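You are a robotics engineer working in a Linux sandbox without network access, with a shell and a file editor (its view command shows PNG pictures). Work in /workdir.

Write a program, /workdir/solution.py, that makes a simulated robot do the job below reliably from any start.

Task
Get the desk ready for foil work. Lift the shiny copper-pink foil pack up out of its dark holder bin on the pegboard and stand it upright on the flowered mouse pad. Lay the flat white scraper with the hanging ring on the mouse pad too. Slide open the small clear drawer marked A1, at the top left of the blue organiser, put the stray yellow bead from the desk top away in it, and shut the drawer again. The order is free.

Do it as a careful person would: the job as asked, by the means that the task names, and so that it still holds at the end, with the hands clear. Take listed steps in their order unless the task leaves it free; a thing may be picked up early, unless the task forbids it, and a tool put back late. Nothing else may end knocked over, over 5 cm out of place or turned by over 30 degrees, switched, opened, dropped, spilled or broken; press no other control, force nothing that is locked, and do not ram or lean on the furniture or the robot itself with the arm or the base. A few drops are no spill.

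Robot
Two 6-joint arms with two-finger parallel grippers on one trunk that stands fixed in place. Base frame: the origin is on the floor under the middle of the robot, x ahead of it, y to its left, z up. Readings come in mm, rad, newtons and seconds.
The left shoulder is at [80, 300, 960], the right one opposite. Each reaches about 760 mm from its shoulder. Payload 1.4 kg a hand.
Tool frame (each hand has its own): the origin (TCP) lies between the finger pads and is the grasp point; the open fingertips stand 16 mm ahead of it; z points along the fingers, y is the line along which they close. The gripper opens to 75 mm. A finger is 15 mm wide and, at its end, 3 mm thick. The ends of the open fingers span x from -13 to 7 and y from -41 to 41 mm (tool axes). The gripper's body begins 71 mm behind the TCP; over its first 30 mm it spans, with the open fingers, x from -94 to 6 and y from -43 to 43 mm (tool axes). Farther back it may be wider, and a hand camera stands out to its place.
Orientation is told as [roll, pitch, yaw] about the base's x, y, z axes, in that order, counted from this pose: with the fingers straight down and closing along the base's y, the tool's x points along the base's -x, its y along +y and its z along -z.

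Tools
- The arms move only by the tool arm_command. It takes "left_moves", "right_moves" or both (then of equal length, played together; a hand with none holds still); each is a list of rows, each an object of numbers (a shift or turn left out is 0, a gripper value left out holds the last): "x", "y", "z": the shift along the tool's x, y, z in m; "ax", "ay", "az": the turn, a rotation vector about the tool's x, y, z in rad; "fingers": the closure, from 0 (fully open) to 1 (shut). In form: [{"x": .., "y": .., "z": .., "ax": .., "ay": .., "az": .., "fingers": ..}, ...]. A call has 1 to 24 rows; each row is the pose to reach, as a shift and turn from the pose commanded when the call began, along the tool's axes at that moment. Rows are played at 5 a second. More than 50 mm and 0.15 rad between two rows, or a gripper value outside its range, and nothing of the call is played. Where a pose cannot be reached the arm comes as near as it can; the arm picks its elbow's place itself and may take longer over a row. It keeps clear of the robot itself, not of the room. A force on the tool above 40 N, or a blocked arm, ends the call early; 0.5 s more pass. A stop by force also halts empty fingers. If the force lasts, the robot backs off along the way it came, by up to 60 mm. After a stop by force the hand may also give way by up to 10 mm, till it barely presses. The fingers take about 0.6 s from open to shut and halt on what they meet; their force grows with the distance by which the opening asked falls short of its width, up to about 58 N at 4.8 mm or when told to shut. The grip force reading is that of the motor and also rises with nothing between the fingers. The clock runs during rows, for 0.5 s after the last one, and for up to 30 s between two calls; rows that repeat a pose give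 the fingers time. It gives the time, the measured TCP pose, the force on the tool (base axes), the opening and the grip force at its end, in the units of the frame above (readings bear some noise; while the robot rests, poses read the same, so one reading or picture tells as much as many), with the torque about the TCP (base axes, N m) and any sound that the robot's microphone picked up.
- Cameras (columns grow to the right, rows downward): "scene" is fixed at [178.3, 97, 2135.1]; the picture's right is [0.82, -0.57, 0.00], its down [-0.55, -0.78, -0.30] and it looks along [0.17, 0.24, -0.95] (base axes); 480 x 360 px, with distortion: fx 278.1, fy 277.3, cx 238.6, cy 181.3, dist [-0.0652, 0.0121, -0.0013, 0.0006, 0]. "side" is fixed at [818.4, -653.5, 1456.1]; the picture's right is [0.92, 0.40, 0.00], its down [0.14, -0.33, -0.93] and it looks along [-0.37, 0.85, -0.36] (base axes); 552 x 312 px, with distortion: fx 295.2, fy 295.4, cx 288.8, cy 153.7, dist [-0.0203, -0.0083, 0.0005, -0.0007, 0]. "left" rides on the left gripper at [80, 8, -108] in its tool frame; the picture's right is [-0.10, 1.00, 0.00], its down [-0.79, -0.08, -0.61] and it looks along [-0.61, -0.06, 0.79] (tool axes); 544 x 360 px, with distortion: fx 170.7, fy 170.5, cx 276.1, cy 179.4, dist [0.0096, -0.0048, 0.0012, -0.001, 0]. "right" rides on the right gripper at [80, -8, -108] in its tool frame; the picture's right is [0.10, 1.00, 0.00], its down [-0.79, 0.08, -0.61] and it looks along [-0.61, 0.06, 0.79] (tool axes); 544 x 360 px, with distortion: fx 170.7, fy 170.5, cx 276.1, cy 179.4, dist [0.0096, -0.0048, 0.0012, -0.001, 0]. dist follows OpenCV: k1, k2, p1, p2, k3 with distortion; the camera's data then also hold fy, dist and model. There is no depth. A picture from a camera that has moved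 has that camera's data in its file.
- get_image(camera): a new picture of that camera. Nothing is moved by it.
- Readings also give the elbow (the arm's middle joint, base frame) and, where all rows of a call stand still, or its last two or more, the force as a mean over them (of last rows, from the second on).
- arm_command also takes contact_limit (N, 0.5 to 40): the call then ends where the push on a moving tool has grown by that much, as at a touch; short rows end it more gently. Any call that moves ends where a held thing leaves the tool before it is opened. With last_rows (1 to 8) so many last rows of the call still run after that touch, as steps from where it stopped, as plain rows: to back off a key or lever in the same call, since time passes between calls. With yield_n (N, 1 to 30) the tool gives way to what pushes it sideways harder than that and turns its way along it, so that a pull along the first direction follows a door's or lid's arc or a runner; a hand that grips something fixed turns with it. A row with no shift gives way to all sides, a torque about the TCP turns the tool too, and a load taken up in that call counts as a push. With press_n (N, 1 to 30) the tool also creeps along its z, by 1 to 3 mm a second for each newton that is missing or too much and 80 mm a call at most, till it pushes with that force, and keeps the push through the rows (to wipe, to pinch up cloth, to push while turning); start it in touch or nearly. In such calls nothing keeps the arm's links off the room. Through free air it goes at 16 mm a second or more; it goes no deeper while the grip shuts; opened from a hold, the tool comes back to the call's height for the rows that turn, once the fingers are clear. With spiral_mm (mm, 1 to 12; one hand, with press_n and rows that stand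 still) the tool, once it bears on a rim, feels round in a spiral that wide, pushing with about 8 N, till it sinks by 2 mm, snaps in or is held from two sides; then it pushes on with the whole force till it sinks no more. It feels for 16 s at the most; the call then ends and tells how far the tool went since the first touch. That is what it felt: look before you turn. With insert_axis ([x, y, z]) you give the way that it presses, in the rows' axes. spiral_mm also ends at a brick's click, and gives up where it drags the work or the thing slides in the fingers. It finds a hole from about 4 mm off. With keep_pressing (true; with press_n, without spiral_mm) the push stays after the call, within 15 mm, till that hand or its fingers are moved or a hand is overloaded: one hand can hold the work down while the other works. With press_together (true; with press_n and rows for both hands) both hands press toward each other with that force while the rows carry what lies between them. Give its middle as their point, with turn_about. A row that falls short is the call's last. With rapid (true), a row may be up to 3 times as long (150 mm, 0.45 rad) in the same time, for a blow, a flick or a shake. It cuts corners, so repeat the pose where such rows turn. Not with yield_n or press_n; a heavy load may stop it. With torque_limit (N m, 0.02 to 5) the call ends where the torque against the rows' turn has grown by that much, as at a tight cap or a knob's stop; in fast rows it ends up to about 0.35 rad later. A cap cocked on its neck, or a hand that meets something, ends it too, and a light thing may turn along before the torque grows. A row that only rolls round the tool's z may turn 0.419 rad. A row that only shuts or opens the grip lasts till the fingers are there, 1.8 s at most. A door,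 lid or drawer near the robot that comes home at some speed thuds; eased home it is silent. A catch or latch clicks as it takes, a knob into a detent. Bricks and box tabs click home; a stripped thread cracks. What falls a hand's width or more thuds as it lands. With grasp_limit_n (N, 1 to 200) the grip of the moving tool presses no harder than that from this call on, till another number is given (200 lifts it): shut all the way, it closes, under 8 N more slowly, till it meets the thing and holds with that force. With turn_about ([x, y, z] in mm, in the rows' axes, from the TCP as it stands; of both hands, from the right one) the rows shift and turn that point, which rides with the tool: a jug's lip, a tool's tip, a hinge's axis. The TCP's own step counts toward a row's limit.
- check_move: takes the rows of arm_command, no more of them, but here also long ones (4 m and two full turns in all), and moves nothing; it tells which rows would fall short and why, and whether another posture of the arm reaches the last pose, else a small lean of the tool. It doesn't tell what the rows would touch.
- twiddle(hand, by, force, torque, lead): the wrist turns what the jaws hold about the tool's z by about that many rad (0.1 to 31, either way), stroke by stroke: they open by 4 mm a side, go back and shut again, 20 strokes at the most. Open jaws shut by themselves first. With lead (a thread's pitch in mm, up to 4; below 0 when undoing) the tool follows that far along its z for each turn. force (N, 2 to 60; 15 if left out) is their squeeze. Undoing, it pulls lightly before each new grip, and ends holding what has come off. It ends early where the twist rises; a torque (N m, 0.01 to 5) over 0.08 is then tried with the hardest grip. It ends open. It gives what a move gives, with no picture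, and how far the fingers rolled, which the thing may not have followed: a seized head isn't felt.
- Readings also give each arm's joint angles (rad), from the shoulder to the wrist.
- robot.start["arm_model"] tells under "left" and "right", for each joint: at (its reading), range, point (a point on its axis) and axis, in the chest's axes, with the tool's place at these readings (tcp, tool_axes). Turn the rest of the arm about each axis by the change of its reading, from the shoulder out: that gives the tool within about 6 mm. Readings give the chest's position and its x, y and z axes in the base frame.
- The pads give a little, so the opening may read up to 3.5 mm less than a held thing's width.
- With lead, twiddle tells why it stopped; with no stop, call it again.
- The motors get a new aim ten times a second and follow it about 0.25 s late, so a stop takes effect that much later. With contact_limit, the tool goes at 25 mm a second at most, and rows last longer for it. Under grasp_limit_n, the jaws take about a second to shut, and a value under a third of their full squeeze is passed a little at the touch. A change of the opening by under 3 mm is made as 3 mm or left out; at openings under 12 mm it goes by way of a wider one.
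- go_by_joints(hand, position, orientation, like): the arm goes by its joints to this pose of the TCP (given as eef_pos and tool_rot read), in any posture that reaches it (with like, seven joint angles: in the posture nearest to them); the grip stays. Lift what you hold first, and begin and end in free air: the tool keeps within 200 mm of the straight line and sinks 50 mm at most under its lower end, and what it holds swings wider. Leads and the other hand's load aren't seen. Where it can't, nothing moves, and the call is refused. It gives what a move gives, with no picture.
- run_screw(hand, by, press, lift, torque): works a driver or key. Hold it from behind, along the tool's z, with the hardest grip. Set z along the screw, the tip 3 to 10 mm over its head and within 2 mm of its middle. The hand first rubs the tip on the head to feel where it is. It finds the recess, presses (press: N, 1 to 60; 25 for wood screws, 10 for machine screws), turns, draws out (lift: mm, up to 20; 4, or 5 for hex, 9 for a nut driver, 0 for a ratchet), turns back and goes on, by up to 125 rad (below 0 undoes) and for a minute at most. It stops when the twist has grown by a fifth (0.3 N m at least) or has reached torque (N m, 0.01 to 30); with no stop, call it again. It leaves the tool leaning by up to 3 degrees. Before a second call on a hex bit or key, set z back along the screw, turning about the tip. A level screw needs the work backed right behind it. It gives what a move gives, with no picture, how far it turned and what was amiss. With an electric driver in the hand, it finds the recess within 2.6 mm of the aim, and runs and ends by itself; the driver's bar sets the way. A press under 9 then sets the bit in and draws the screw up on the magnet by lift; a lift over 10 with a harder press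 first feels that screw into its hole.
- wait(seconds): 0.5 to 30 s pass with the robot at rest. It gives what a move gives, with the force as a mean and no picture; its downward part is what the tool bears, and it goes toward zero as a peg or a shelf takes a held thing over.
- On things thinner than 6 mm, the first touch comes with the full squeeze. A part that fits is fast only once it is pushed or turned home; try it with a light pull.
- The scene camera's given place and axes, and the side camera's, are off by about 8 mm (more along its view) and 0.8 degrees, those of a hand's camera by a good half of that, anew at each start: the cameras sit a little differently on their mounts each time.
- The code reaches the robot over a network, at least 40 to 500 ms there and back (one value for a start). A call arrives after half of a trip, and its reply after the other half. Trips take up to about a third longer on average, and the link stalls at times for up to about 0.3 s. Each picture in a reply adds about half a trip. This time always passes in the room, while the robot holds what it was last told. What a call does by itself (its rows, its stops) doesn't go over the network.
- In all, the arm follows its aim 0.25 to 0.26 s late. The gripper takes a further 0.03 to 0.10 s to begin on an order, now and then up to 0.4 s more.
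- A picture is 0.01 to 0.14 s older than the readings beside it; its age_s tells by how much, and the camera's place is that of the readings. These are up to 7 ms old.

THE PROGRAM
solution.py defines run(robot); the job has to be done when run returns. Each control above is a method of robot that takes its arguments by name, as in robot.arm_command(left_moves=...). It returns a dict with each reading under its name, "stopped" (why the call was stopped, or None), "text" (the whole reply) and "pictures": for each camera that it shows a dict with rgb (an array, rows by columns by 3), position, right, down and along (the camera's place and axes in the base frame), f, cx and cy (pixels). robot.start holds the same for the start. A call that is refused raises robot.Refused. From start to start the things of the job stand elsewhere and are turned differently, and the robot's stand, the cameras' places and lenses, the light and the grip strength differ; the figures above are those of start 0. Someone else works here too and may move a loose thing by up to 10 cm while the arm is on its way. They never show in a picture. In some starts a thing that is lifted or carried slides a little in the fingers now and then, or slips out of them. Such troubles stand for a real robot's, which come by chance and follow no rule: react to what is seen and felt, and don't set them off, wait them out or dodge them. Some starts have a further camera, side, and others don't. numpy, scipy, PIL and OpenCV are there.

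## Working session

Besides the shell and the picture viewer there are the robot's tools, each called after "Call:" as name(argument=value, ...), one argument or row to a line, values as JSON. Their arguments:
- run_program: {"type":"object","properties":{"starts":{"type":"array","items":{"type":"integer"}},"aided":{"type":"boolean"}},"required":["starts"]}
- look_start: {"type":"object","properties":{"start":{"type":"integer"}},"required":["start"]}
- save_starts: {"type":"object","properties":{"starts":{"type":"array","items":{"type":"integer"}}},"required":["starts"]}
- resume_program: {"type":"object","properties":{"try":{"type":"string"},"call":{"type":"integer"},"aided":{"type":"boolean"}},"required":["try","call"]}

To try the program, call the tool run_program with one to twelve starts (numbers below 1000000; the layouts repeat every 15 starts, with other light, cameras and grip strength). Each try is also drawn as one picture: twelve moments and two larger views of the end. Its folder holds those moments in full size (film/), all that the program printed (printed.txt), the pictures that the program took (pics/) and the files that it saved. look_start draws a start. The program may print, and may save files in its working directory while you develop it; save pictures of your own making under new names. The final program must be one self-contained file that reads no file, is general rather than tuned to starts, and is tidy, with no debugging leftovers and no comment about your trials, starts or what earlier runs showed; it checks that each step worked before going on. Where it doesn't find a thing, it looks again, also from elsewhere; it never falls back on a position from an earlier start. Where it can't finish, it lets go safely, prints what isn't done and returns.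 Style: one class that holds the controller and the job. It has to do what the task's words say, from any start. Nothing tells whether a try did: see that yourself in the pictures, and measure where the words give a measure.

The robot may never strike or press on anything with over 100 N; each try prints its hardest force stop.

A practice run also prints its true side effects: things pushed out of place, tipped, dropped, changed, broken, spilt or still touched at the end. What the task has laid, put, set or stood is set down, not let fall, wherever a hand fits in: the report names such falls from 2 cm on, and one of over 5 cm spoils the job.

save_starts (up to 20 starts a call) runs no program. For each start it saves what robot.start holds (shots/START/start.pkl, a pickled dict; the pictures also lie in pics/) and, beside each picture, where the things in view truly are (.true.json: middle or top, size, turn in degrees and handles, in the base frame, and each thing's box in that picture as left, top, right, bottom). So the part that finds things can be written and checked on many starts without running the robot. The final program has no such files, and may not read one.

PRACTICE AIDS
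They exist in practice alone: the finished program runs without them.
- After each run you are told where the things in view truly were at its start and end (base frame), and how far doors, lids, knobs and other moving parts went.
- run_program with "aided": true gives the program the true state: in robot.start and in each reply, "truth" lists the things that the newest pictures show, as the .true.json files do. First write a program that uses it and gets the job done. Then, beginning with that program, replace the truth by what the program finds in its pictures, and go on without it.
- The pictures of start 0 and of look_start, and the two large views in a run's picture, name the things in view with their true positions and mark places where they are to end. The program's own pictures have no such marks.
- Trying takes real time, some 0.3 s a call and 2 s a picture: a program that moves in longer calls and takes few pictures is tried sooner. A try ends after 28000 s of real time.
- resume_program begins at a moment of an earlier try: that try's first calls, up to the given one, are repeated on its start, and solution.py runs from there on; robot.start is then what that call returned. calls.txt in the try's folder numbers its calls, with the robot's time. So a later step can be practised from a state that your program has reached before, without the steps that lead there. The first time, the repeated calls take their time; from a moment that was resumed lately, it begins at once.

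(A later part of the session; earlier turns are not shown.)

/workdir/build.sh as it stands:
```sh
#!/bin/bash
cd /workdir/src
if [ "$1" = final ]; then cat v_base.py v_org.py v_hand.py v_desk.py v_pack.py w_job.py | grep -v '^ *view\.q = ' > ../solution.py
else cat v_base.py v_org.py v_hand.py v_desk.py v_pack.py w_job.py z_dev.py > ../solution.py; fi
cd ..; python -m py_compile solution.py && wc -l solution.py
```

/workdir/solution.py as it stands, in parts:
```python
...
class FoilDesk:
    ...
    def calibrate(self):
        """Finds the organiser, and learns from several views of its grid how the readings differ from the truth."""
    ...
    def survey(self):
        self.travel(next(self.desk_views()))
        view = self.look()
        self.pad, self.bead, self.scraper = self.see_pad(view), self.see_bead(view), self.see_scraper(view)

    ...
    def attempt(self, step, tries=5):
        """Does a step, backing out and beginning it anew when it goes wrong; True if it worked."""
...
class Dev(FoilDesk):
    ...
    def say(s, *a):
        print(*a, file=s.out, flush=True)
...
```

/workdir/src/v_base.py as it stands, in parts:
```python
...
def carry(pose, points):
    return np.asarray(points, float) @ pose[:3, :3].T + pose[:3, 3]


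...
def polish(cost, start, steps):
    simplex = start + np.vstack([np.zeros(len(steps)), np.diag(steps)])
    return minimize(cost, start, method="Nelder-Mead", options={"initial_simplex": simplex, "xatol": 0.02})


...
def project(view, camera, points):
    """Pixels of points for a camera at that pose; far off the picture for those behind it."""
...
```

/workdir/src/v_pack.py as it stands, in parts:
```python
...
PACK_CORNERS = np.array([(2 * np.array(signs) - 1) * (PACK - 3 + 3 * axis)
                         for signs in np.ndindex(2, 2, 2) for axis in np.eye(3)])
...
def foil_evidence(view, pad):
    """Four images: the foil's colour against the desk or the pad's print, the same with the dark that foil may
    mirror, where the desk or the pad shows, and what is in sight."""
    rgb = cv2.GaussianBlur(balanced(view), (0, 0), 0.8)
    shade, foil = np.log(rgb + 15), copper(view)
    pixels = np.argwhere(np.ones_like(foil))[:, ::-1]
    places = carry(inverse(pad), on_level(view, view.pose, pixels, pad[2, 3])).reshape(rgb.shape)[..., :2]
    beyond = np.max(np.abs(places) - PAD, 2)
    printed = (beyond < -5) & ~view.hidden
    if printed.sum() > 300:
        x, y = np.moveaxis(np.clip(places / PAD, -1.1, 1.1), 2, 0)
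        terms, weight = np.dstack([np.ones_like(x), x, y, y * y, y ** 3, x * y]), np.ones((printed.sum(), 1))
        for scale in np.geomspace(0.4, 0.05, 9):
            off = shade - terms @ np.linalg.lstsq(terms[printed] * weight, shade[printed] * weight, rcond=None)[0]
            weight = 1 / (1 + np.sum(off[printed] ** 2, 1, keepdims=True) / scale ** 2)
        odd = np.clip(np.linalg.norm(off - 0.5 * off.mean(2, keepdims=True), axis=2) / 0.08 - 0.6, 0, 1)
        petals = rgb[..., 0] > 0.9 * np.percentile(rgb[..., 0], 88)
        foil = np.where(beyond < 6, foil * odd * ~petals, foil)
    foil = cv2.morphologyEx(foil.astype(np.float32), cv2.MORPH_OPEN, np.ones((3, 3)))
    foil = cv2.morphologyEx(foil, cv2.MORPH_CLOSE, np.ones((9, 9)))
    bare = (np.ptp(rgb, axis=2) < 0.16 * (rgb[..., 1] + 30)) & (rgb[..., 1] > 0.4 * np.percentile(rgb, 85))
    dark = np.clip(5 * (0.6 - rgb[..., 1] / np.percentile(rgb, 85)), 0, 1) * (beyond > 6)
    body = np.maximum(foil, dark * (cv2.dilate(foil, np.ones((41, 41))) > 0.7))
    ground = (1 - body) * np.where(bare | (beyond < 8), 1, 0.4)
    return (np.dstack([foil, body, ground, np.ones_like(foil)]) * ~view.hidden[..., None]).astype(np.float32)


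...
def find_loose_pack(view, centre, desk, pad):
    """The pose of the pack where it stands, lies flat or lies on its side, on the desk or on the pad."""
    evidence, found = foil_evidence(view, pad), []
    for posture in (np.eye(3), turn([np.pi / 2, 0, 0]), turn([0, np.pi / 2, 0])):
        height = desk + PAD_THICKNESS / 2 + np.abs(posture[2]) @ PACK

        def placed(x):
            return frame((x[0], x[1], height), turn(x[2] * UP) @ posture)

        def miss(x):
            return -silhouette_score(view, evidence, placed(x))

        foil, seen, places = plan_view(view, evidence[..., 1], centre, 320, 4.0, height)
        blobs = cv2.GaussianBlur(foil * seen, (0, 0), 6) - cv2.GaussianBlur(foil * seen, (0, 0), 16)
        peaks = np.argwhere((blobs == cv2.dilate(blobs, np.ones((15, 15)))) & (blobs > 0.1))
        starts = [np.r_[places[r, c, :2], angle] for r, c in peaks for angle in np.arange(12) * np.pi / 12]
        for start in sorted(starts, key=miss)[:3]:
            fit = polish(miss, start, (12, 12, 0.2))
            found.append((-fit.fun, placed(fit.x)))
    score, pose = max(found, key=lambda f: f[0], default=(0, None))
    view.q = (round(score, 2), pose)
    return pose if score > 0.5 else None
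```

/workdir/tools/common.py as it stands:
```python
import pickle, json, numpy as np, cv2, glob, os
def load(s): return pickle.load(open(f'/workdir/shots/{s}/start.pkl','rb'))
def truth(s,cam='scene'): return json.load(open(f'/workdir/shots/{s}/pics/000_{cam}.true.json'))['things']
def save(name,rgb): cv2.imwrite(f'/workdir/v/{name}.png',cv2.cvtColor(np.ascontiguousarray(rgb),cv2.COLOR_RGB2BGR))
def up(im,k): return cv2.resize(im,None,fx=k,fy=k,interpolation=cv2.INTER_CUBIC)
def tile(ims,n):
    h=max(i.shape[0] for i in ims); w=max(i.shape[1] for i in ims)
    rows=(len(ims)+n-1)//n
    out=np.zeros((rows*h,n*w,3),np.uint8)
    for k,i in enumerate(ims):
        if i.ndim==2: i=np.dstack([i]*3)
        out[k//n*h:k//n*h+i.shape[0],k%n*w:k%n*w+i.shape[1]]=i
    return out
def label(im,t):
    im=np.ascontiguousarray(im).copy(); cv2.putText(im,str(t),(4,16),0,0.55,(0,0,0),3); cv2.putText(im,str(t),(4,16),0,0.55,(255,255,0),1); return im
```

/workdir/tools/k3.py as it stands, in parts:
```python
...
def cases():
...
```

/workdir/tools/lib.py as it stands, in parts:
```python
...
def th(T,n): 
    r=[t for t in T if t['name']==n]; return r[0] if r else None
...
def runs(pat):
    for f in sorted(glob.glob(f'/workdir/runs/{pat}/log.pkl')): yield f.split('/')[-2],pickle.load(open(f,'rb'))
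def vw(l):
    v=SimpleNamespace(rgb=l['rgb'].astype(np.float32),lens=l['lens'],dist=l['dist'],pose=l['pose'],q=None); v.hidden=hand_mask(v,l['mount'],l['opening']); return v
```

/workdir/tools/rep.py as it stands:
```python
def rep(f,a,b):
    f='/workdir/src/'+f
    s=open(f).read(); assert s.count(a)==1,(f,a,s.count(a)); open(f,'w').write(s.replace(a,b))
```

View /workdir/v/a.png

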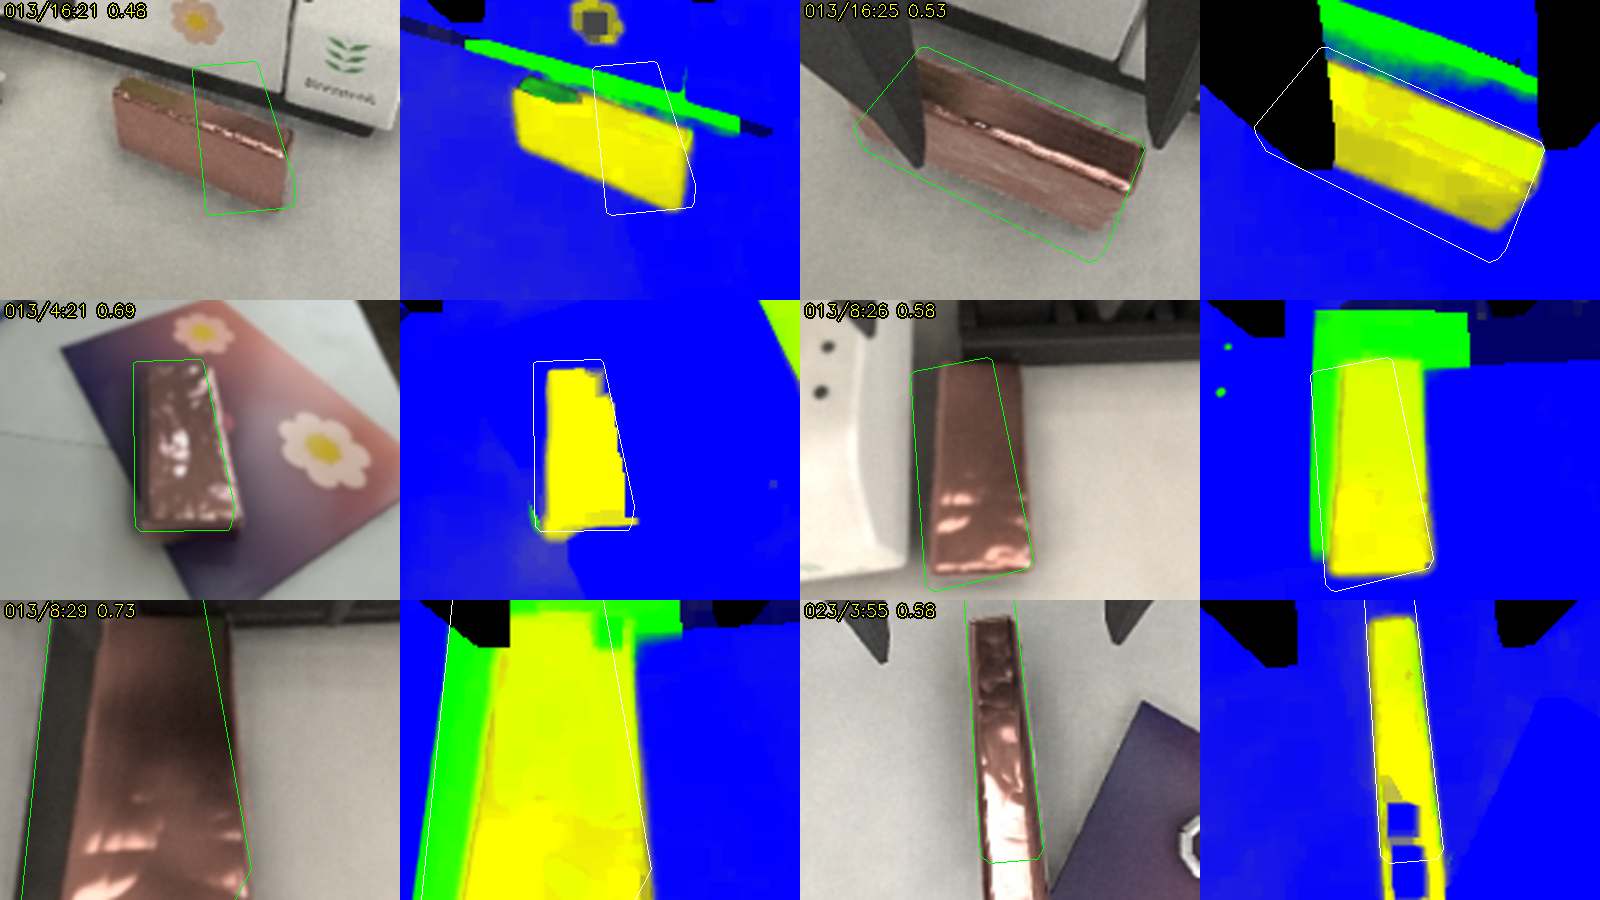

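```bash
cd /workdir/tools; python - <<'E'
from rep import rep
rep('v_pack.py','''    body = np.maximum(foil, dark * (cv2.dilate(foil, np.ones((41, 41))) > 0.7))
    ground = (1 - body) * np.where''','''    body = np.maximum(foil, 0.7 * dark * (cv2.dilate(foil, np.ones((41, 41))) > 0.7))
    ground = (1 - foil) * np.where''')
rep('v_pack.py','''        for start in sorted(starts, key=miss)[:3]:
            fit = polish(miss, start, (12, 12, 0.2))
''','''        for start in sorted(starts, key=miss)[:4]:
            fit = polish(miss, polish(miss, start, (20, 20, 0.2)).x, (-8, 8, -0.1))
''')
rep('v_pack.py','''    return pose if score > 0.5 else None''','''    return pose if score > 0.48 else None''')
E
time python k3.py
```

```text
114
013/10:15 z750 r549 q0.64 e6 | 013/10:16 z750 r459 q0.78 e7 | 013/10:17 z750 r573 q0.28 e156 MISS | 013/10:18 z750 r396 q0.28 e181 MISS | 013/10:19 z750 r388 q0.43 e61 MISS | 013/10:21 z750 r499 q0.44 e31 MISS | 013/10:22 z750 r342 q0.69 e7 | 013/16:18 z765 r631 q0.49 e1127 WRONG | 013/16:20 z765 r385 q0.67 e12 | 013/16:21 z765 r323 q0.66 e10 | 013/16:22 z765 r282 q0.7 e7 | 013/16:23 z765 r251 q0.79 e10 | 013/16:24 z765 r206 q0.76 e8 | 013/16:25 z765 r192 q0.72 e6 | 013/18:15 z750 r511 q0.27 e24 MISS | 013/18:16 z750 r409 q0.5 e8 | 013/18:17 z750 r537 q0.19 e732 MISS | 013/18:18 z750 r326 q0.66 e40 WRONG | 013/18:19 z750 r364 q0.26 e277 MISS | 013/18:21 z750 r343 q0.7 e9 | 013/4:17 z750 r486 q0.7 e27 WRONG | 013/4:18 z750 r402 q0.69 e25 | 013/4:19 z750 r511 q0.54 e15 | 013/4:20 z750 r351 q0.5 e531 WRONG | 013/4:21 z750 r332 q0.7 e24 | 013/4:23 z750 r336 q0.71 e23 | 013/8:20 z747 r380 q0.59 e22 | 013/8:23 z747 r372 q0.59 e15 | 013/8:25 z747 r342 q0.61 e76 WRONG | 013/8:26 z747 r306 q0.6 e14 | 013/8:27 z747 r274 q0.61 e12 | 013/8:28 z747 r248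 q0.73 e13 | 013/8:29 z747 r182 q0.64 e15 | 023/0:44 z747 r428 q0.62 e13 | 023/11:45 z747 r406 q0.61 e6 | 023/11:46 z747 r366 q0.56 e8 | 023/11:48 z747 r412 q0.52 e9 | 023/11:49 z747 r280 q0.57 e6 | 023/3:52 z766 r422 q0.5 e5 | 023/3:53 z766 r327 q0.7 e7 | 023/3:55 z766 r216 q0.64 e6 | 023/3:56 z766 r216 q0.74 e5 | 023/3:57 z766 r225 q0.68 e8 | 023/7:54 z747 r426 q0.62 e7 | 023/7:56 z747 r361 q0.65 e5 | 023/7:67 z747 r411 q0.53 e9 | 023/7:70 z747 r343 q0.61 e10
real	2m0.003s
user	2m14.644s
sys	0m1.053s
```

```bash
cd /workdir/tools; sed -i 's/return pose if score > 0.48 else None/return pose if score > 0.51 else None/' ../src/v_pack.py; python - <<'E'
from k3 import *
seen=set()
for name,k,l,t in cases():
    if name[:3] in('013','023') and (name,t['centre'][2]>790) not in seen:
        seen.add((name,t['centre'][2]>790)); print(name,k,{a:b for a,b in t.items() if a!='box'})
print(th(truth(0),'foil flake pack'))
E
grep -h "DROP" ../runs/023*/trace.txt | grep pack; cat ../exp/e6.py | head -40; sed -n '/DROPPED foil/,$p' ../runs/023_start3/trace.txt | cut -c1-170 | head -60
```

```text
013_start10 15 {'name': 'foil flake pack', 'centre': [489.0, -52.0, 750.0], 'size': [60.0, 25.0, 130.0], 'yaw': -129.0, 'tilt': 90, 'foot_top_z': [738.0, 763.0]}
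013_start14 15 {'name': 'foil flake pack', 'centre': [608.0, -40.0, 803.0], 'size': [60.0, 25.0, 130.0], 'yaw': -120.0, 'tilt': 0, 'foot_top_z': [738.0, 868.0]}
013_start16 15 {'name': 'foil flake pack', 'centre': [155.0, 622.0, 765.0], 'size': [60.0, 25.0, 130.0], 'yaw': -133.0, 'tilt': 90, 'foot_top_z': [735.0, 795.0]}
013_start18 15 {'name': 'foil flake pack', 'centre': [358.0, -75.0, 750.0], 'size': [60.0, 25.0, 130.0], 'yaw': -144.0, 'tilt': 92, 'foot_top_z': [735.0, 765.0]}
013_start4 17 {'name': 'foil flake pack', 'centre': [456.0, 26.0, 750.0], 'size': [60.0, 25.0, 130.0], 'yaw': 54.0, 'tilt': 90, 'foot_top_z': [738.0, 763.0]}
013_start8 18 {'name': 'foil flake pack', 'centre': [290.0, 517.0, 747.0], 'size': [60.0, 25.0, 130.0], 'yaw': 130.0, 'tilt': 90, 'foot_top_z': [735.0, 760.0]}
023_start0 43 {'name': 'foil flake pack', 'centre': [470.0, 409.0, 747.0], 'size': [60.0, 25.0, 130.0], 'yaw': 34.0, 'tilt': 90, 'foot_top_z': [735.0, 760.0]}
023_start11 44 {'name': 'foil flake pack', 'centre': [459.0, 196.0, 747.0], 'size': [60.0, 25.0, 130.0], 'yaw': -33.0, 'tilt': 90, 'foot_top_z': [735.0, 760.0]}
023_start3 51 {'name': 'foil flake pack', 'centre': [372.0, 7.0, 766.0], 'size': [60.0, 25.0, 130.0], 'yaw': -5.0, 'tilt': 90, 'foot_top_z': [735.0, 798.0]}
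023_start3 60 {'name': 'foil flake pack', 'centre': [441.0, -159.0, 803.0], 'size': [60.0, 25.0, 130.0], 'yaw': -50.0, 'tilt': 180, 'foot_top_z': [738.0, 868.0]}
023_start7 53 {'name': 'foil flake pack', 'centre': [481.0, 345.0, 747.0], 'size': [60.0, 25.0, 130.0], 'yaw': -11.0, 'tilt': 90, 'foot_top_z': [735.0, 760.0]}
{'name': 'foil flake pack', 'centre': [391.0, 658.0, 1244.0], 'size': [60.0, 25.0, 130.0], 'yaw': -45.0, 'tilt': 0, 'foot_top_z': [1179.0, 1309.0], 'box': [182, 85, 203, 110]}
DROPPED foil pack [ 396.8  250.6 1101.2]
DROPPED foil pack [422.   30.3 997.5]
DROPPED foil pack [ 383.6  107.1 1034.6]
DROPPED foil pack [ 422.6  194.  1022.5]


def run(robot):
    d = Dev(robot)
    try:
        d.calibrate(); d.survey()
        rng = np.random.default_rng(int(robot.start['left_eef_pos'][0] * 10 + robot.start['left_eef_pos'][1] * 100))
        pack = d.search(find_shelved_pack, d.pegboard_views())
        d.take_shelved_pack(pack)
        via = hand(d.shoulder + 300 * heading(np.radians(15)) + 280 * UP, 15, 78)
        d.go(via)
        d.look()
        place = d.pack_place()
        t = rng.choice([0.0, 0.5, 1.0, 1.0])
        end = shifted(place, 60 * UP)
        if t: d.go(nudged(via, t * difference(end, via)))
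        d.look()
        d.release(30); d.robot.wait(seconds=2); d.robot.n += 1
        d.go(shifted(d.tool, 90 * UP - 30 * d.tool[:3, 2]))
        seen = None
        for pose in d.desk_views():
            d.pack = None
            way = d.route(shifted(pose, 40 * UP))
            if way is not None:
                d.go(*way); d.look()
                for T in d.robot.truth:
                    if T['name'].startswith('foil'): seen = T
        print(t, seen)
        if seen:
            c = np.array(seen['centre'])
            for back, h, pitch, sw in ((90, 220, 25, 0), (0, 200, 0, 0), (0, 170, 0, 60), (0, 120 if seen['tilt'] > 30 else 160, -5, -50), (0, 70 if seen['tilt'] > 30 else 160, -5, 0)):
                yaw = d.radial(c) + sw
                way = d.route(hand(np.r_[c[:2], d.desk + h] - back * heading(np.radians(yaw)), yaw, pitch))
                if way is not None:
                    d.go(*way); d.look()
    except Exception:
        d.say(traceback.format_exc()); print(traceback.format_exc()[-500:])
    pickle.dump(d.log, open('log.pkl', 'wb'))
DROPPED foil pack [ 383.6  107.1 1034.6]
TROUBLE stand_pack RuntimeError('the foil pack slipped out of the fingers') 
#378 t420 retreat:976 at [ 383.7  107.4 1034.5] [-19.  70.] lag [ 0.1  0.3 -0.1] F [0.7, -0.6, 1.4] w 14.0 0.1  
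#379 t422 retreat:978 at [ 342.5  122.4 1054. ] [-19.  70.] lag [ 3.2 -0.7  2.2] F [2.5, -0.4, 0.8] w 14.0 0.2  
#380 by joints [ 341.   127.9 1052.9] [341.2, 128.1, 1052.9] 422.9
#381 t425 stand_pack:1467 at [ 342.6  122.5 1054. ] [-20.  70.] lag [0.1 0.1 0. ] F [0.1, 0.7, 1.2] w 74.6 0.0  
#383 t427 search:1105<search_desk:1113 at [394.5 -62.9 904. ] [-47.  25.] lag [1.5 2.4 3.6] F [-3.5, 4.8, -0.8] w 74.6 0.1  
#384 LOOK 51 search:1106<search_desk:1113
#386 t431 search:1105<search_desk:1113 at [304.4 234.9 969.3] [-15.  20.] lag [ 2.4 -0.  -1. ] F [2.0, -0.6, 0.2] w 74.6 0.1  
#387 LOOK 52 search:1106<search_desk:1113
#389 t434 search:1105<search_desk:1113 at [291.1  72.1 948.4] [-45.  30.] lag [-1.9  5.2 -1.9] F [-2.9, 3.1, -1.9] w 74.6 0.0  
#390 LOOK 53 search:1106<search_desk:1113
#392 t437 search:1105<search_desk:1113 at [393.3 -65.6 952.6] [-47.  25.] lag [1.1 3.2 2.3] F [-4.4, 5.2, -2.5] w 74.6 0.1  
#393 LOOK 54 search:1106<search_desk:1113
#394 t439 hover:1171<take_loose_pack:1431 at [393.3 -65.7 952.7] [-47.  25.] lag [1.1 3.1 2.4] F [-3.5, 4.5, -2.8] w 74.6 0.1  
#397 t444 hover:1173<take_loose_pack:1431 at [376.7  40.9 856.7] [ 86. -15.] lag [-1.1  1.2 -4.1] F [3.7, -2.0, 0.4] w 74.6 0.0  
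#398 LOOK 55 hover:1174<take_loose_pack:1431
#401 t446 hover:1173<take_loose_pack:1431 at [378.8  68.9 856.7] [ 85. -15.] lag [ 0.3  2.3 -4. ] F [5.6, -2.5, -0.8] w 74.6 0.2  
#402 LOOK 56 hover:1174<take_loose_pack:1431
#405 t448 hover:1173<take_loose_pack:1431 at [376.5  44.1 864.7] [ 84. -15.] lag [0.2 0.8 3.9] F [-2.7, 3.1, 1.0] w 74.6 0.0  
#406 LOOK 57 hover:1174<take_loose_pack:1431
#409 t450 hover:1173<take_loose_pack:1431 at [377.4  67.4 857.6] [ 85. -15.] lag [ 0.3 -0.3 -3.1] F [3.7, -1.8, -1.0] w 74.6 0.0  
#410 LOOK 58 hover:1174<take_loose_pack:1431
#413 t452 hover:1173<take_loose_pack:1431 at [375.5  43.8 865.1] [ 84. -15.] lag [-0.4  0.8  4.3] F [-3.4, 1.9, 0.4] w 74.6 0.0  
#414 LOOK 59 hover:1174<take_loose_pack:1431
#417 t454 take_loose_pack:1436<stand_pack:1476 at [378.2  40.9 846.4] [ 84. -15.] lag [3.2 0.5 5.6] F [-0.1, 1.2, 1.7] w 74.6 0.1  
#418 t454 take_loose_pack:1437<stand_pack:1476 settle 1 err [ 0.1 -1.3  1. ] lead [-2.7  0.9 -5.4] F [-1.9, 1.3, 0.8] w 74.6
#419 t457 take_loose_pack:1438<stand_pack:1476 at [374.3  39.7 793.5] [ 84. -15.] lag [ 2.1 -1.5  5.1] F [0.4, -0.3, 2.1] w 74.6 0.1  
#420 t458 take_loose_pack:1439<stand_pack:1476 settle 1 err [-0.9 -0.3  1.6] lead [-1.3  1.7 -5.2] F [-3.6, 1.9, 1.7] w 74.6
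#421 t463 grip:1202<take_loose_pack:1440 at [374.1  40.3 787.3] [ 84. -15.] lag [ 1.4 -1.5  5.1] F [-1.5, 1.4, 1.7] w 24.1 13.4  
#422 t466 take_loose_pack:1441<stand_pack:1476 at [379.4  56.2 927.4] [74. 23.] lag [-2.3 -0.  -0.8] F [-3.1, 3.3, -1.5] w 24.1 13.9  
#424 t471 set_down:1209<stand_pack:1481 at [ 414.2 -129.   888.2] [-50.  74.] lag [-3.8  2.5 -4.2] F [-2.6, 3.0, 0.6] w 24.3 8.8  
#424 t471 set_down:1210<stand_pack:1481 settle 0 err [-3.7  2.4  0.7] lead [ 3.8 -2.5  4.2] F [-2.6, 3.0, 0.6] w 24.3
#438 t487 set_down:1211<stand_pack:1481 FEEL 6.2 err [ 2.6 -3.5  6.3] lead [ -1.6   3.9 -14. ] F [-2.0, 2.6, 5.1] gap/lead 44.9/-1 38.8/2 29.5/1 21.6/-1 19.6/1 15.2/-1 12
#439 t488 ease_off:956<set_down:1213 at [ 420.  -134.7  844.2] [-50.  77.] lag [ 1.  -3.6  3.5] F [-0.2, -0.7, -1.7] w 24.3 9.2  
#440 t489 release:970<set_down:1214 at [ 419.4 -133.8  841.7] [-50.  76.] lag [ 0.4 -2.7  1. ] F [0.6, -0.2, -1.1] w 50.3 0.0  
#441 t493 back_away:1220<stand_pack:1482 at [368.1 -71.3 903.5] [-50.  77.] lag [ 2.2 -2.  -1.6] F [1.7, -2.4, -1.8] w 50.3 0.2  
#442 LOOK 60 stand_pack:1484
#444 t496 search:1105<search_desk:1113 at [388.  -66.9 952.5] [-48.  25.] lag [-2.5 -1.2  2.2] F [-4.1, 4.2, -1.6] w 50.3 0.1  
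#445 LOOK 61 search:1106<search_desk:1113
#447 t497 search:1105<search_desk:1113 at [392.9 -64.5 952.6] [-48.  25.] lag [-1.3  0.2  2.2] F [-2.8, 3.0, -1.5] w 50.3 0.1  
#448 LOOK 62 search:1106<search_desk:1113
#450 t499 search:1105<search_desk:1113 at [432.8 -24.1 949.5] [-41.  25.] lag [-1.9  0.7 -0.7] F [1.1, -0.2, 2.0] w 50.3 0.1  
#451 LOOK 63 search:1106<search_desk:1113
#453 t502 withdraw:1511 at [305.  233.7 970.6] [-15.  20.] lag [ 3.  -1.1  0.3] F [0.8, -2.2, 1.6] w 50.3 0.1  
```

```bash
cd /workdir/runs; for w in stand_pack lay_scraper; do echo $w; grep -h "set_down.*$w.*FEEL" 01[4568]*/trace.txt 019*/trace.txt 02[0124]*/trace.txt | sed 's/.*FEEL \([^ ]*\) .*/\1/' | tr '\n' ' '; echo; done; cat 01[4568]*/extra.txt 024*/extra.txt | sed 's/.*float64(\(.*\)))/\1/' | cut -c1-5| tr '\n' ' '; echo; grep -l "slipped\|leaves the tool\|left the" */trace.txt */printed.txt | head -20; python - <<'E'
import pickle
d=pickle.load(open('/workdir/shots/0/start.pkl','rb'))
print([j['range'] for j in d['arm_model']['left']['joints']] if 'joints' in d['arm_model']['left'] else d['arm_model']['left'].keys())
E
```

```text
stand_pack
True True True True True True True True True True False False True 3.4 -5.7 6.6 3.3 19.6 0.2 20.5 2.8 16.1 1.3 9.9 10.2 2.8 1.6 -3.7 13.1 1.8 7.1 3.4 -2.9 1.9 8.4 4.4 4.2 2.5 2.8 2.4 -4.5 10.0 14.2 3.2 3.7 3.7 8.0 0.8 
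lay_scraper
True True True True True True True True True True True 1.7 3.7 4.2 0.9 5.5 1.8 3.3 1.5 3.3 0.0 5.8 2.0 2.4 2.6 2.6 3.5 1.0 1.0 5.2 1.3 1.1 2.1 3.6 0.9 2.0 0.4 0.5 -0.2 3.7 2.5 1.5 0.5 3.7 0.6 3.2 
-4.0 -4.0 -2.0 -1.0 -3.00 -4.0 3.000 -2.0 -2.0 -3.00 -2.0 -4.0 0.0 -2.0 -1.0 -1.0 -1.0 -1.0 -2.0 -2.0 -1.0 -2.0 0.0 1.0 0.0 -1.0 -4.0 -1.0 
023_start0/trace.txt
023_start11/trace.txt
023_start3/trace.txt
023_start7/trace.txt
023_start0/printed.txt
023_start11/printed.txt
023_start3/printed.txt
023_start7/printed.txt
dict_keys(['at', 'range', 'point', 'axis', 'slides', 'tcp', 'tool_axes'])
```

```bash
cd /workdir/runs; grep "set_down.*stand_pack.*FEEL" 01[568]*/trace.txt 019*/trace.txt 02[0124]*/trace.txt | sed 's/\/trace.*FEEL//' | awk '$2>9' | cut -c1-210; python - <<'E'
import pickle
d=pickle.load(open('/workdir/shots/0/start.pkl','rb'))
print(d['arm_model']['left']['range'])
E
ls 024_start305; sed -n '/take_shelved/,$p' 016_start201/trace.txt | cut -c1-170 | head -24
```

```text
016_start200 19.6 err [ 4.3  0.5 19.5] lead [ -4.5   0.8 -25.6] F [-5.2, 5.3, 5.1] gap/lead 48.7/9 34.5/4 23.8/0 23.4/4 23.1/7 20.9/9 21.1/12 20.4/15 20.4/18 20.0/20 19.6/23 19.5/26
016_start202 20.5 err [ 9.8 -7.  20.4] lead [ -9.4   5.8 -25.4] F [-3.2, 2.3, 5.6] gap/lead 42.2/-1 36.6/2 27.4/1 23.0/2 22.7/5 22.2/8 21.8/11 21.4/14 21.2/17 20.7/20 20.4/22 20.4/25
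016_start204 16.1 err [ 4.4 -6.6 16.1] lead [ -4.2   6.8 -24.1] F [-2.6, 1.1, 4.6] gap/lead 42.0/-1 37.0/3 30.0/4 23.5/4 20.2/4 17.8/5 17.3/7 17.2/10 16.5/13 16.3/15 16.2/18 16.2/21 16.1/24
016_start206 9.9 err [ 2.2 -2.1  9.9] lead [ -4.2   1.2 -13.4] F [-4.8, 3.7, 4.5] gap/lead 40.5/-1 31.6/-1 26.4/0 22.5/1 22.3/4 17.4/3 15.9/5 12.8/4 10.6/5 10.2/8 10.2/11 9.9/13
016_start207 10.2 err [ 4.2 -1.9 10.4] lead [ -3.8   0.5 -14.8] F [-3.1, 1.5, 4.6] gap/lead 41.6/-3 34.3/-1 27.0/-1 23.0/-0 19.6/0 17.0/1 14.6/1 11.6/1 11.0/4 10.9/6 10.7/9 10.6/12 10.4/15
016_start211 13.1 err [ 7.7 -7.6 13.5] lead [ -6.6   5.7 -26.2] F [-1.7, 1.8, 5.0] gap/lead 42.1/-2 33.0/-2 26.2/-1 21.3/-2 18.5/-1 15.2/-2 14.7/1 14.6/4 14.3/6 14.1/9 14.2/12 14.2/15 13.9/18 13.7/21 13.7/24 13
024_start301 10.0 err [ 1.6 -2.2 10.2] lead [ -0.4   1.4 -13.5] F [-1.7, 0.9, 4.7] gap/lead 42.2/-1 35.0/1 27.3/1 24.2/3 19.8/2 17.0/2 14.2/3 11.3/3 10.8/5 10.8/8 10.1/10 10.2/13
024_start302 14.2 err [ 5.9 -1.3 14.1] lead [ -6.2   1.2 -25.8] F [-2.3, 3.7, 6.2] gap/lead 43.1/1 37.0/4 29.7/5 21.4/3 21.4/6 16.8/4 15.4/6 15.0/9 14.9/12 14.7/14 14.7/17 14.5/20 14.4/23 14.1/26
[[-2.58309, 3.01942], [-1.53589, 2.05949], [0.0, 0.0], [0.03491, 3.05433], [-1.53589, 1.53589], [0.03491, 3.10669], [-2.05949, 2.05949]]
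calls.txt
extra.txt
film
film.png
log.pkl
pics
printed.txt
solution.py
trace.txt
#272 t286 take_shelved_pack:1384<stand_pack:1457 at [ 331.3  588.5 1290.2] [46. 85.] lag [ 1.3 -0.3 -2.4] F [-1.3, -2.5, -4.8] w 75.0 0.1  
#273 LOOK 39 take_shelved_pack:1385<stand_pack:1457
#274 t288 take_shelved_pack:1384<stand_pack:1457 at [ 359.   625.5 1287.2] [45. 84.] lag [-0.2 -1.2 -4.8] F [-1.3, -3.2, -4.1] w 75.0 0.0  
#275 LOOK 40 take_shelved_pack:1385<stand_pack:1457
#276 t290 take_shelved_pack:1384<stand_pack:1457 at [ 390.8  658.9 1289.6] [44. 85.] lag [-1.   0.6 -2. ] F [-2.8, -4.1, -8.2] w 75.0 0.0  
#277 LOOK 41 take_shelved_pack:1385<stand_pack:1457
#278 t291 take_shelved_pack:1391<stand_pack:1457 at [ 396.2  662.8 1274. ] [44. 77.] lag [-1.5  0.9  1.4] F [-2.8, -1.9, -4.6] w 75.0 0.1  
#279 t292 take_shelved_pack:1392<stand_pack:1457 settle 1 err [-0.9  0.5  1.4] lead [ 2.6 -1.5 -2.9] F [-1.3, -0.3, -0.6] w 75.0
#280 t294 take_shelved_pack:1393<stand_pack:1457 at [ 422.2  682.3 1271.8] [43. 76.] lag [-1.3  0.   2.1] F [-3.5, -4.0, -5.9] w 75.0 0.0  
#282 t296 take_shelved_pack:1394<stand_pack:1457 settle 2 err [-0.1  0.2  0.2] lead [ 1.5  0.5 -2.6] F [-2.2, -3.8, -6.6] w 75.0
#283 t298 grip:1188<take_shelved_pack:1395 at [ 427.4  690.3 1269.1] [43. 75.] lag [-0.7  0.4 -1.2] F [-2.9, -2.6, 0.7] w 58.7 8.1  
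#284 t303 take_shelved_pack:1396<stand_pack:1457 at [ 408.   669.4 1335.5] [43. 90.] lag [ 4.1  3.8 -9.6] F [3.8, 2.2, 5.2] w 58.7 8.3  
#287 t306 take_shelved_pack:1397<stand_pack:1457 settle 3 err [-0.9 -0.6  2.5] lead [-2.9 -1.7  5.2] F [3.6, 2.0, 3.9] w 58.7
#288 t308 take_shelved_pack:1398<stand_pack:1457 at [ 343.   610.3 1343.5] [43. 83.] lag [ 2.5  2.3 -4.5] F [-0.2, -0.7, -2.5] w 58.7 8.2  
#289 t311 take_shelved_pack:1400<stand_pack:1457 at [ 348.9  377.4 1195.5] [15. 75.] lag [-0.7 -0.1 -3.7] F [0.7, 1.7, 2.3] w 58.7 7.8  
#290 LOOK 42 take_shelved_pack:1401<stand_pack:1457
#292 t317 set_down:1195<stand_pack:1467 at [634.2 -76.  886.2] [-53.  77.] lag [-0.3  3.   2.1] F [-8.6, 4.6, 1.6] w 58.7 7.6  
#293 t317 set_down:1196<stand_pack:1467 settle 1 err [-0.8  1.1 -2.1] lead [ 1.  -3.5  1.4] F [-7.7, 4.0, 1.4] w 58.7
#308 t334 set_down:1197<stand_pack:1467 FEEL 0.2 err [ 1.6 -2.5  0.2] lead [ -1.2   0.9 -14.7] F [-9.6, 5.4, 5.8] gap/lead 39.7/-1 29.5/-2 27.6/2 24.8/5 22.2/6 18.0/5 15.
#309 t335 set_down:1199<stand_pack:1467 at [635.7 -82.5 830.3] [-54.  77.] lag [ 0.8 -2.   7.8] F [1.7, -0.3, 1.0] w 58.7 7.4  
#310 t337 release:957<set_down:1200 at [635.7 -81.8 829.1] [-54.  77.] lag [ 0.8 -1.3  6.6] F [1.0, -0.2, 0.6] w 74.8 0.1  
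#311 t341 back_away:1206<stand_pack:1468 at [584.6 -14.  881.9] [-54.  76.] lag [-1.5 -0.6 -9.8] F [2.8, -1.5, -2.5] w 74.8 0.0  
#312 LOOK 43 stand_pack:1470
#314 t343 search:1091<search_desk:1099 at [495.   14.1 956.1] [-34.  26.] lag [-0.3  3.6  4.1] F [-7.0, 4.7, -3.8] w 74.8 0.0  
```

```bash
cd /workdir/tools; cat > k5.py <<'E'
from lib import *
ims=[]
for n in ('016_start200','016_start202','016_start204','024_start302','016_start201','024_start300'):
    L=dict(runs(n))[n]; k=[i for i,l in enumerate(L) if l['tag'].startswith('take_shelved')][-1]; l=L[k]; v=vw(l)
    im=up(l['rgb'][60:360,150:410],1.5).copy()
    pose=l['tool']@l['state']['load'].pose
    h=cv2.convexHull(((project(v,v.pose,carry(pose,PACK_CORNERS))-[150,60])*1.5).astype(np.int32))
    im=up(l['rgb'][0:300,150:410],1.5).copy(); cv2.polylines(im,[cv2.convexHull(((project(v,v.pose,carry(pose,PACK_CORNERS))-[150,0])*1.5).astype(np.int32))],True,(0,255,0))
    ims.append(label(im[::-1,::-1],n))
save('a',tile(ims,6)[:, :])
E
python k5.py; for n in 016_start200 016_start202 024_start302; do sed -n '/grip.*take_shelved/,/release/p' ../runs/$n/trace.txt | grep -o "w [0-9.]* [0-9.]*" | tr '\n' ';'; echo; done
```

```text
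w 58.9 9.5;w 58.8 8.2;w 58.8 8.6;w 58.8 8.2;w 58.8 8.5;w 58.8 8.2;w 74.8 0.0;
w 59.1 8.7;w 58.9 7.7;w 58.9 8.2;w 58.9 7.6;w 58.9 7.4;w 58.9 8.2;w 74.8 0.1;
w 58.9 8.4;w 58.8 7.9;w 58.8 7.6;w 58.8 7.7;w 58.8 7.5;w 58.8 7.4;w 74.8 0.1;
```

View /workdir/v/a.png

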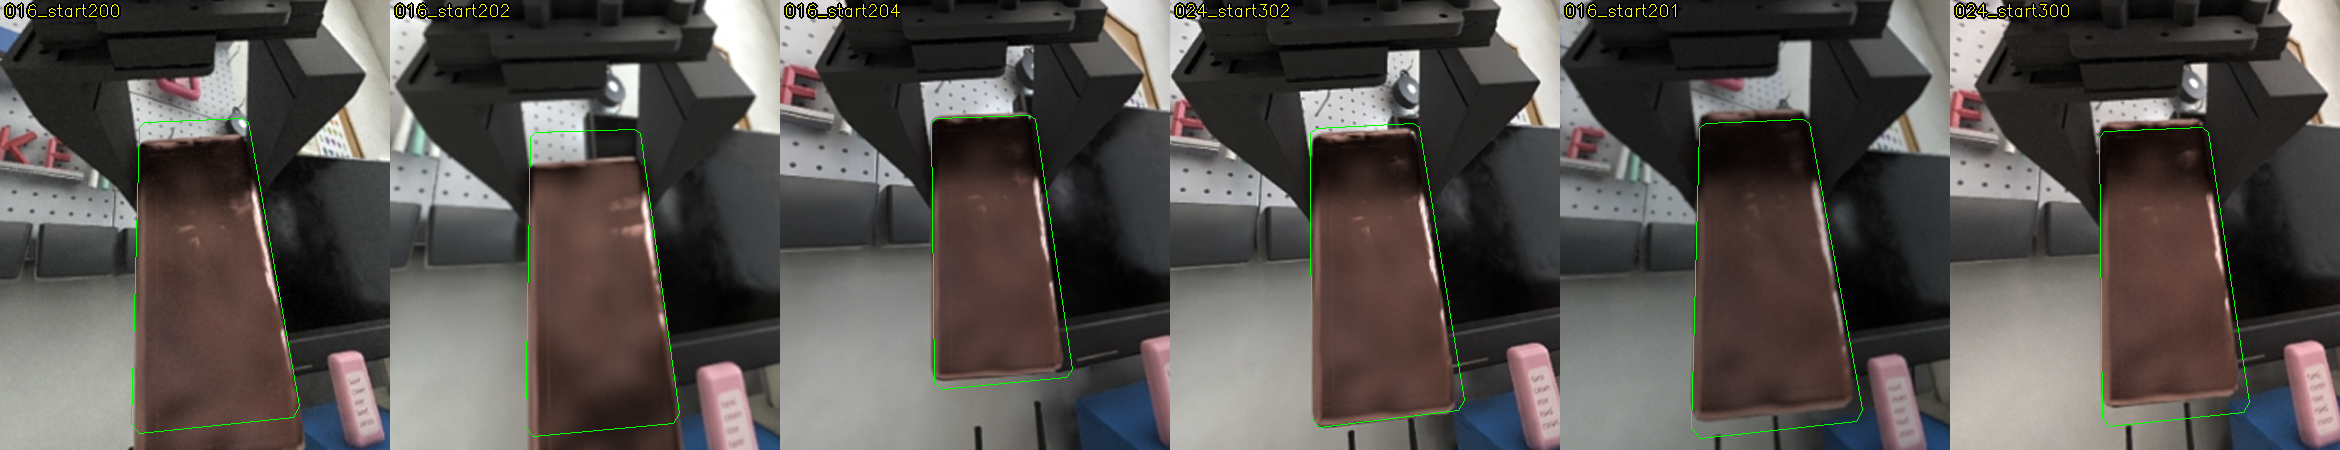

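```bash
cd /workdir; cat > exp/e10.py <<'E'


def run(robot):
    global LIGHT_GRIP
    LIGHT_GRIP = FORCE
    d = Dev(robot)
    try:
        d.calibrate(); d.survey(); d.attempt(d.stand_pack, 1)
        print(LIGHT_GRIP, [l.split('FEEL')[1][:8] for l in open('trace.txt') if 'FEEL' in l], [l.split(' w ')[1].strip() for l in open('trace.txt') if 'grip:' in l])
    except Exception:
        d.say(traceback.format_exc()); print(traceback.format_exc()[-500:])
    pickle.dump(d.log, open('log.pkl', 'wb'))
E
./build.sh; cat exp/e10.py >> solution.py; echo "FORCE = 30" >> solution.py
```

```text
1618 solution.py
```

Call:
run_program(
  starts=[200,202,204],
)

```text
start 200: the program ran to its end; ended at 91 s after 80 calls; force stops 0; side effects: foil pack broken; picture: runs/025_start200/film.png
truly, at the start (base frame, mm): foil flake pack middle [462.0, 658.0, 1244.0], turned -45.0 degrees; mouse pad middle [608.0, -133.0, 736.0], turned 124.0 degrees; scraper middle [503.0, 220.0, 739.0], turned -45.0 degrees; bead organiser drawer middle [731.0, 283.0, 907.0], slid to 0.0 (shut 0.0, open 101.0); chunky bead middle [461.0, 52.0, 743.0], turned -146.0 degrees; bead organiser top row first drawer top [732.0, 284.0, 897.0], turned -61.0 degrees; two-way radio volume knob middle [585.0, 499.0, 883.0], turned to 0.0 degrees (shut 0.0, open 120.0); two-way radio middle [625.0, 453.0, 872.0], turned -49.0 degrees; two-way radio middle [577.0, 509.0, 872.0], turned -49.0 degrees; two-way radio talk button middle [558.0, 530.0, 837.0], slid to -0.0 (shut 0.0, open 3.0); two-way radio volume knob middle [536.0, 556.0, 883.0], turned to 0.0 degrees (shut 0.0, open 120.0); two-way radio middle [675.0, 396.0, 872.0], turned -49.0 degrees; radio charger middle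 [601.0, 481.0, 757.0], turned -49.0 degrees; two-way radio middle [528.0, 565.0, 872.0], turned -49.0 degrees; two-way radio talk button middle [509.0, 586.0, 837.0], slid to -0.0 (shut 0.0, open 3.0); hand cream tube middle [695.0, 260.0, 1000.0], turned -61.0 degrees
truly, at the end (base frame, mm): foil flake pack middle [627.0, -173.0, 803.0], turned -130.0 degrees; mouse pad middle [608.0, -133.0, 736.0], turned 124.0 degrees; scraper middle [503.0, 220.0, 739.0], turned -45.0 degrees; bead organiser drawer middle [731.0, 283.0, 907.0], slid to 0.0 (shut 0.0, open 101.0); chunky bead middle [461.0, 52.0, 743.0], turned -146.0 degrees; bead organiser top row first drawer top [732.0, 284.0, 897.0], turned -61.0 degrees; hand gel bottle middle [763.0, 132.0, 1003.0], turned -45.0 degrees; spray glue can middle [757.0, -325.0, 870.0], turned -45.0 degrees; card reader middle [847.0, -8.0, 961.0], turned -61.0 degrees; bead tube middle [786.0, 146.0, 857.0], turned 29.0 degrees; hand cream tube middle [695.0, 260.0, 1000.0], turned -61.0 degrees; bead organiser drawer middle [805.0, 149.0, 907.0], slid to 0.0 (shut 0.0, open 101.0); bead organiser drawer middle [842.0, 83.0, 907.0], slid to 0.0 (shut 0.0, open 101.0); bead tube middle [786.0, 146.0, 808.0], turned 27.0 degrees; bead organiser drawer middle [805.0, 149.0, 858.0], slid to 0.0 (shut 0.0, open 101.0); bead organiser drawer middle [768.0, 216.0, 907.0], slid to 0.0 (shut 0.0, open 101.0)
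truly, parts that move: bead organiser drawer slides from 0 (shut) to 101 (open) mm: 0 at the start, 0 to 0 on the way, 0 at the end; two-way radio volume knob turns from 0 (shut) to 120 (open) degrees: 0 at the start, 0 to 0 on the way, 0 at the end; two-way radio talk button slides from 0 (shut) to 3 (open) mm: -0 at the start, -0 to -0 on the way, -0 at the end; two-way radio volume knob turns from 0 (shut) to 120 (open) degrees: 0 at the start, 0 to 0 on the way, 0 at the end; vinyl plotter go button slides from 0 (shut) to 3 (open) mm: -0 at the start, -0 to -0 on the way, -0 at the end; two-way radio volume knob turns from 0 (shut) to 120 (open) degrees: 0 at the start, 0 to 0 on the way, 0 at the end; vinyl plotter load button slides from 0 (shut) to 3 (open) mm: -0 at the start, -0 to -0 on the way, -0 at the end; two-way radio volume knob turns from 0 (shut) to 120 (open) degrees: 0 at the start, 0 to 0 on the way, 0 at the end
30 [' 5.8 err'] ['55.6 26.0']

start 202: the program ran to its end; ended at 100 s after 71 calls; force stops 0; side effects: none; picture: runs/025_start202/film.png
truly, at the start (base frame, mm): foil flake pack middle [356.0, 694.0, 1244.0], turned -45.0 degrees; mouse pad middle [521.0, -5.0, 736.0], turned -40.0 degrees; scraper middle [397.0, 256.0, 739.0], turned -45.0 degrees; bead organiser drawer middle [625.0, 318.0, 907.0], slid to 0.0 (shut 0.0, open 101.0); chunky bead middle [306.0, 15.0, 743.0], turned -50.0 degrees; two-way radio volume knob middle [528.0, 478.0, 883.0], turned to 0.0 degrees (shut 0.0, open 120.0); hand cream tube middle [589.0, 295.0, 1000.0], turned -61.0 degrees; two-way radio middle [568.0, 432.0, 872.0], turned -49.0 degrees; bead organiser drawer middle [625.0, 318.0, 858.0], slid to 0.0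 (shut 0.0, open 101.0); two-way radio middle [519.0, 488.0, 872.0], turned -49.0 degrees; two-way radio talk button middle [501.0, 509.0, 837.0], slid to -0.0 (shut 0.0, open 3.0); bead organiser drawer middle [625.0, 318.0, 809.0], slid to 0.0 (shut 0.0, open 101.0); two-way radio volume knob middle [479.0, 534.0, 883.0], turned to 0.0 degrees (shut 0.0, open 120.0); spray glue can middle [651.0, -290.0, 870.0], turned -45.0 degrees; bead organiser drawer middle [625.0, 318.0, 760.0], slid to 0.0 (shut 0.0, open 101.0); two-way radio middle [471.0, 544.0, 872.0], turned -49.0 degrees
truly, at the end (base frame, mm): foil flake pack middle [562.0, -42.0, 803.0], turned -125.0 degrees; mouse pad middle [521.0, -5.0, 736.0], turned -40.0 degrees; scraper middle [397.0, 256.0, 739.0], turned -45.0 degrees; bead organiser drawer middle [625.0, 318.0, 907.0], slid to 0.0 (shut 0.0, open 101.0); chunky bead middle [306.0, 15.0, 743.0], turned -50.0 degrees; hand gel bottle middle [657.0, 168.0, 1003.0], turned -45.0 degrees; spray glue can middle [651.0, -290.0, 870.0], turned -45.0 degrees; bead tube middle [680.0, 181.0, 907.0], turned 30.0 degrees; bead tube middle [643.0, 248.0, 907.0], turned 28.0 degrees; bead tube middle [680.0, 182.0, 857.0], turned 29.0 degrees; hand cream tube middle [589.0, 295.0, 1000.0], turned -61.0 degrees; bead organiser drawer middle [699.0, 185.0, 907.0], slid to 0.0 (shut 0.0, open 101.0); card reader middle [741.0, 27.0, 961.0], turned -61.0 degrees; bead tube middle [643.0, 249.0, 857.0], turned 30.0 degrees; bead organiser drawer middle [662.0, 252.0, 907.0], slid to 0.0 (shut 0.0, open 101.0); bead organiser drawer middle [736.0, 118.0, 907.0], slid to 0.0 (shut 0.0, open 101.0)
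truly, parts that move: bead organiser drawer slides from 0 (shut) to 101 (open) mm: 0 at the start, 0 to 0 on the way, 0 at the end; two-way radio volume knob turns from 0 (shut) to 120 (open) degrees: 0 at the start, 0 to 0 on the way, 0 at the end; two-way radio talk button slides from 0 (shut) to 3 (open) mm: -0 at the start, -0 to -0 on the way, -0 at the end; two-way radio volume knob turns from 0 (shut) to 120 (open) degrees: 0 at the start, 0 to 0 on the way, 0 at the end; two-way radio volume knob turns from 0 (shut) to 120 (open) degrees: 0 at the start, 0 to 0 on the way, 0 at the end; two-way radio volume knob turns from 0 (shut) to 120 (open) degrees: 0 at the start, 0 to 0 on the way, 0 at the end; pliers moving handle turns from 0 (shut) to 35 (open) degrees: -0 at the start, -0 to -0 on the way, -0 at the end
30 [' 10.8 er'] ['58.0 26.8']

start 204: the program ran to its end; ended at 90 s after 75 calls; force stops 0; side effects: none; picture: runs/025_start204/film.png
truly, at the start (base frame, mm): foil flake pack middle [356.0, 623.0, 1244.0], turned -45.0 degrees; mouse pad middle [450.0, -132.0, 736.0], turned -141.0 degrees; scraper middle [397.0, 185.0, 739.0], turned -45.0 degrees; bead organiser drawer middle [625.0, 248.0, 907.0], slid to 0.0 (shut 0.0, open 101.0); chunky bead middle [294.0, 13.0, 743.0], turned -180.0 degrees; two-way radio volume knob middle [528.0, 408.0, 883.0], turned to 0.0 degrees (shut 0.0, open 120.0); two-way radio talk button middle [501.0, 439.0, 837.0], slid to -0.0 (shut 0.0, open 3.0); two-way radio middle [519.0, 418.0, 872.0], turned -49.0 degrees; two-way radio volume knob middle [479.0, 464.0, 883.0], turned to 0.0 degrees (shut 0.0, open 120.0); two-way radio middle [568.0, 361.0, 872.0], turned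 -49.0 degrees; two-way radio middle [471.0, 473.0, 872.0], turned -49.0 degrees; two-way radio talk button middle [452.0, 495.0, 837.0], slid to -0.0 (shut 0.0, open 3.0); radio charger middle [495.0, 445.0, 757.0], turned -49.0 degrees; two-way radio volume knob middle [430.0, 520.0, 883.0], turned to 0.0 degrees (shut 0.0, open 120.0); bead organiser drawer middle [625.0, 248.0, 858.0], slid to 0.0 (shut 0.0, open 101.0); hand cream tube middle [589.0, 225.0, 1000.0], turned -61.0 degrees
truly, at the end (base frame, mm): foil flake pack middle [435.0, -153.0, 803.0], turned -141.0 degrees; mouse pad middle [450.0, -132.0, 736.0], turned -141.0 degrees; scraper middle [397.0, 185.0, 739.0], turned -45.0 degrees; bead organiser drawer middle [625.0, 248.0, 907.0], slid to 0.0 (shut 0.0, open 101.0); chunky bead middle [294.0, 13.0, 743.0], turned -180.0 degrees; spray glue can middle [651.0, -361.0, 870.0], turned -45.0 degrees; hand gel bottle middle [657.0, 97.0, 1003.0], turned -45.0 degrees; sealed snap tub middle [697.0, -435.0, 834.0], turned -48.0 degrees; sealed snap tub middle [697.0, -435.0, 768.0], turned -43.0 degrees; card reader middle [741.0, -43.0, 961.0], turned -61.0 degrees; bead tube middle [680.0, 111.0, 857.0], turned 29.0 degrees; hand cream tube middle [589.0, 225.0, 1000.0], turned -61.0 degrees; bead organiser drawer middle [699.0, 114.0, 907.0], slid to 0.0 (shut 0.0, open 101.0); bead organiser drawer middle [736.0, 47.0, 907.0], slid to 0.0 (shut 0.0, open 101.0); bead tube middle [680.0, 111.0, 808.0], turned 27.0 degrees; bead organiser drawer middle [699.0, 114.0, 858.0], slid to 0.0 (shut 0.0, open 101.0)
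truly, parts that move: bead organiser drawer slides from 0 (shut) to 101 (open) mm: 0 at the start, 0 to 0 on the way, 0 at the end; two-way radio volume knob turns from 0 (shut) to 120 (open) degrees: 0 at the start, 0 to 0 on the way, 0 at the end; two-way radio talk button slides from 0 (shut) to 3 (open) mm: -0 at the start, -0 to -0 on the way, -0 at the end; two-way radio volume knob turns from 0 (shut) to 120 (open) degrees: 0 at the start, 0 to 0 on the way, 0 at the end; two-way radio volume knob turns from 0 (shut) to 120 (open) degrees: 0 at the start, 0 to 0 on the way, 0 at the end; two-way radio volume knob turns from 0 (shut) to 120 (open) degrees: 0 at the start, 0 to 0 on the way, 0 at the end; two-way radio volume knob turns from 0 (shut) to 120 (open) degrees: 0 at the start, 0 to 0 on the way, 0 at the end; vinyl plotter go button slides from 0 (shut) to 3 (open) mm: -0 at the start, -0 to -0 on the way, -0 at the end
30 [' 6.7 err'] ['57.4 28.0']
```

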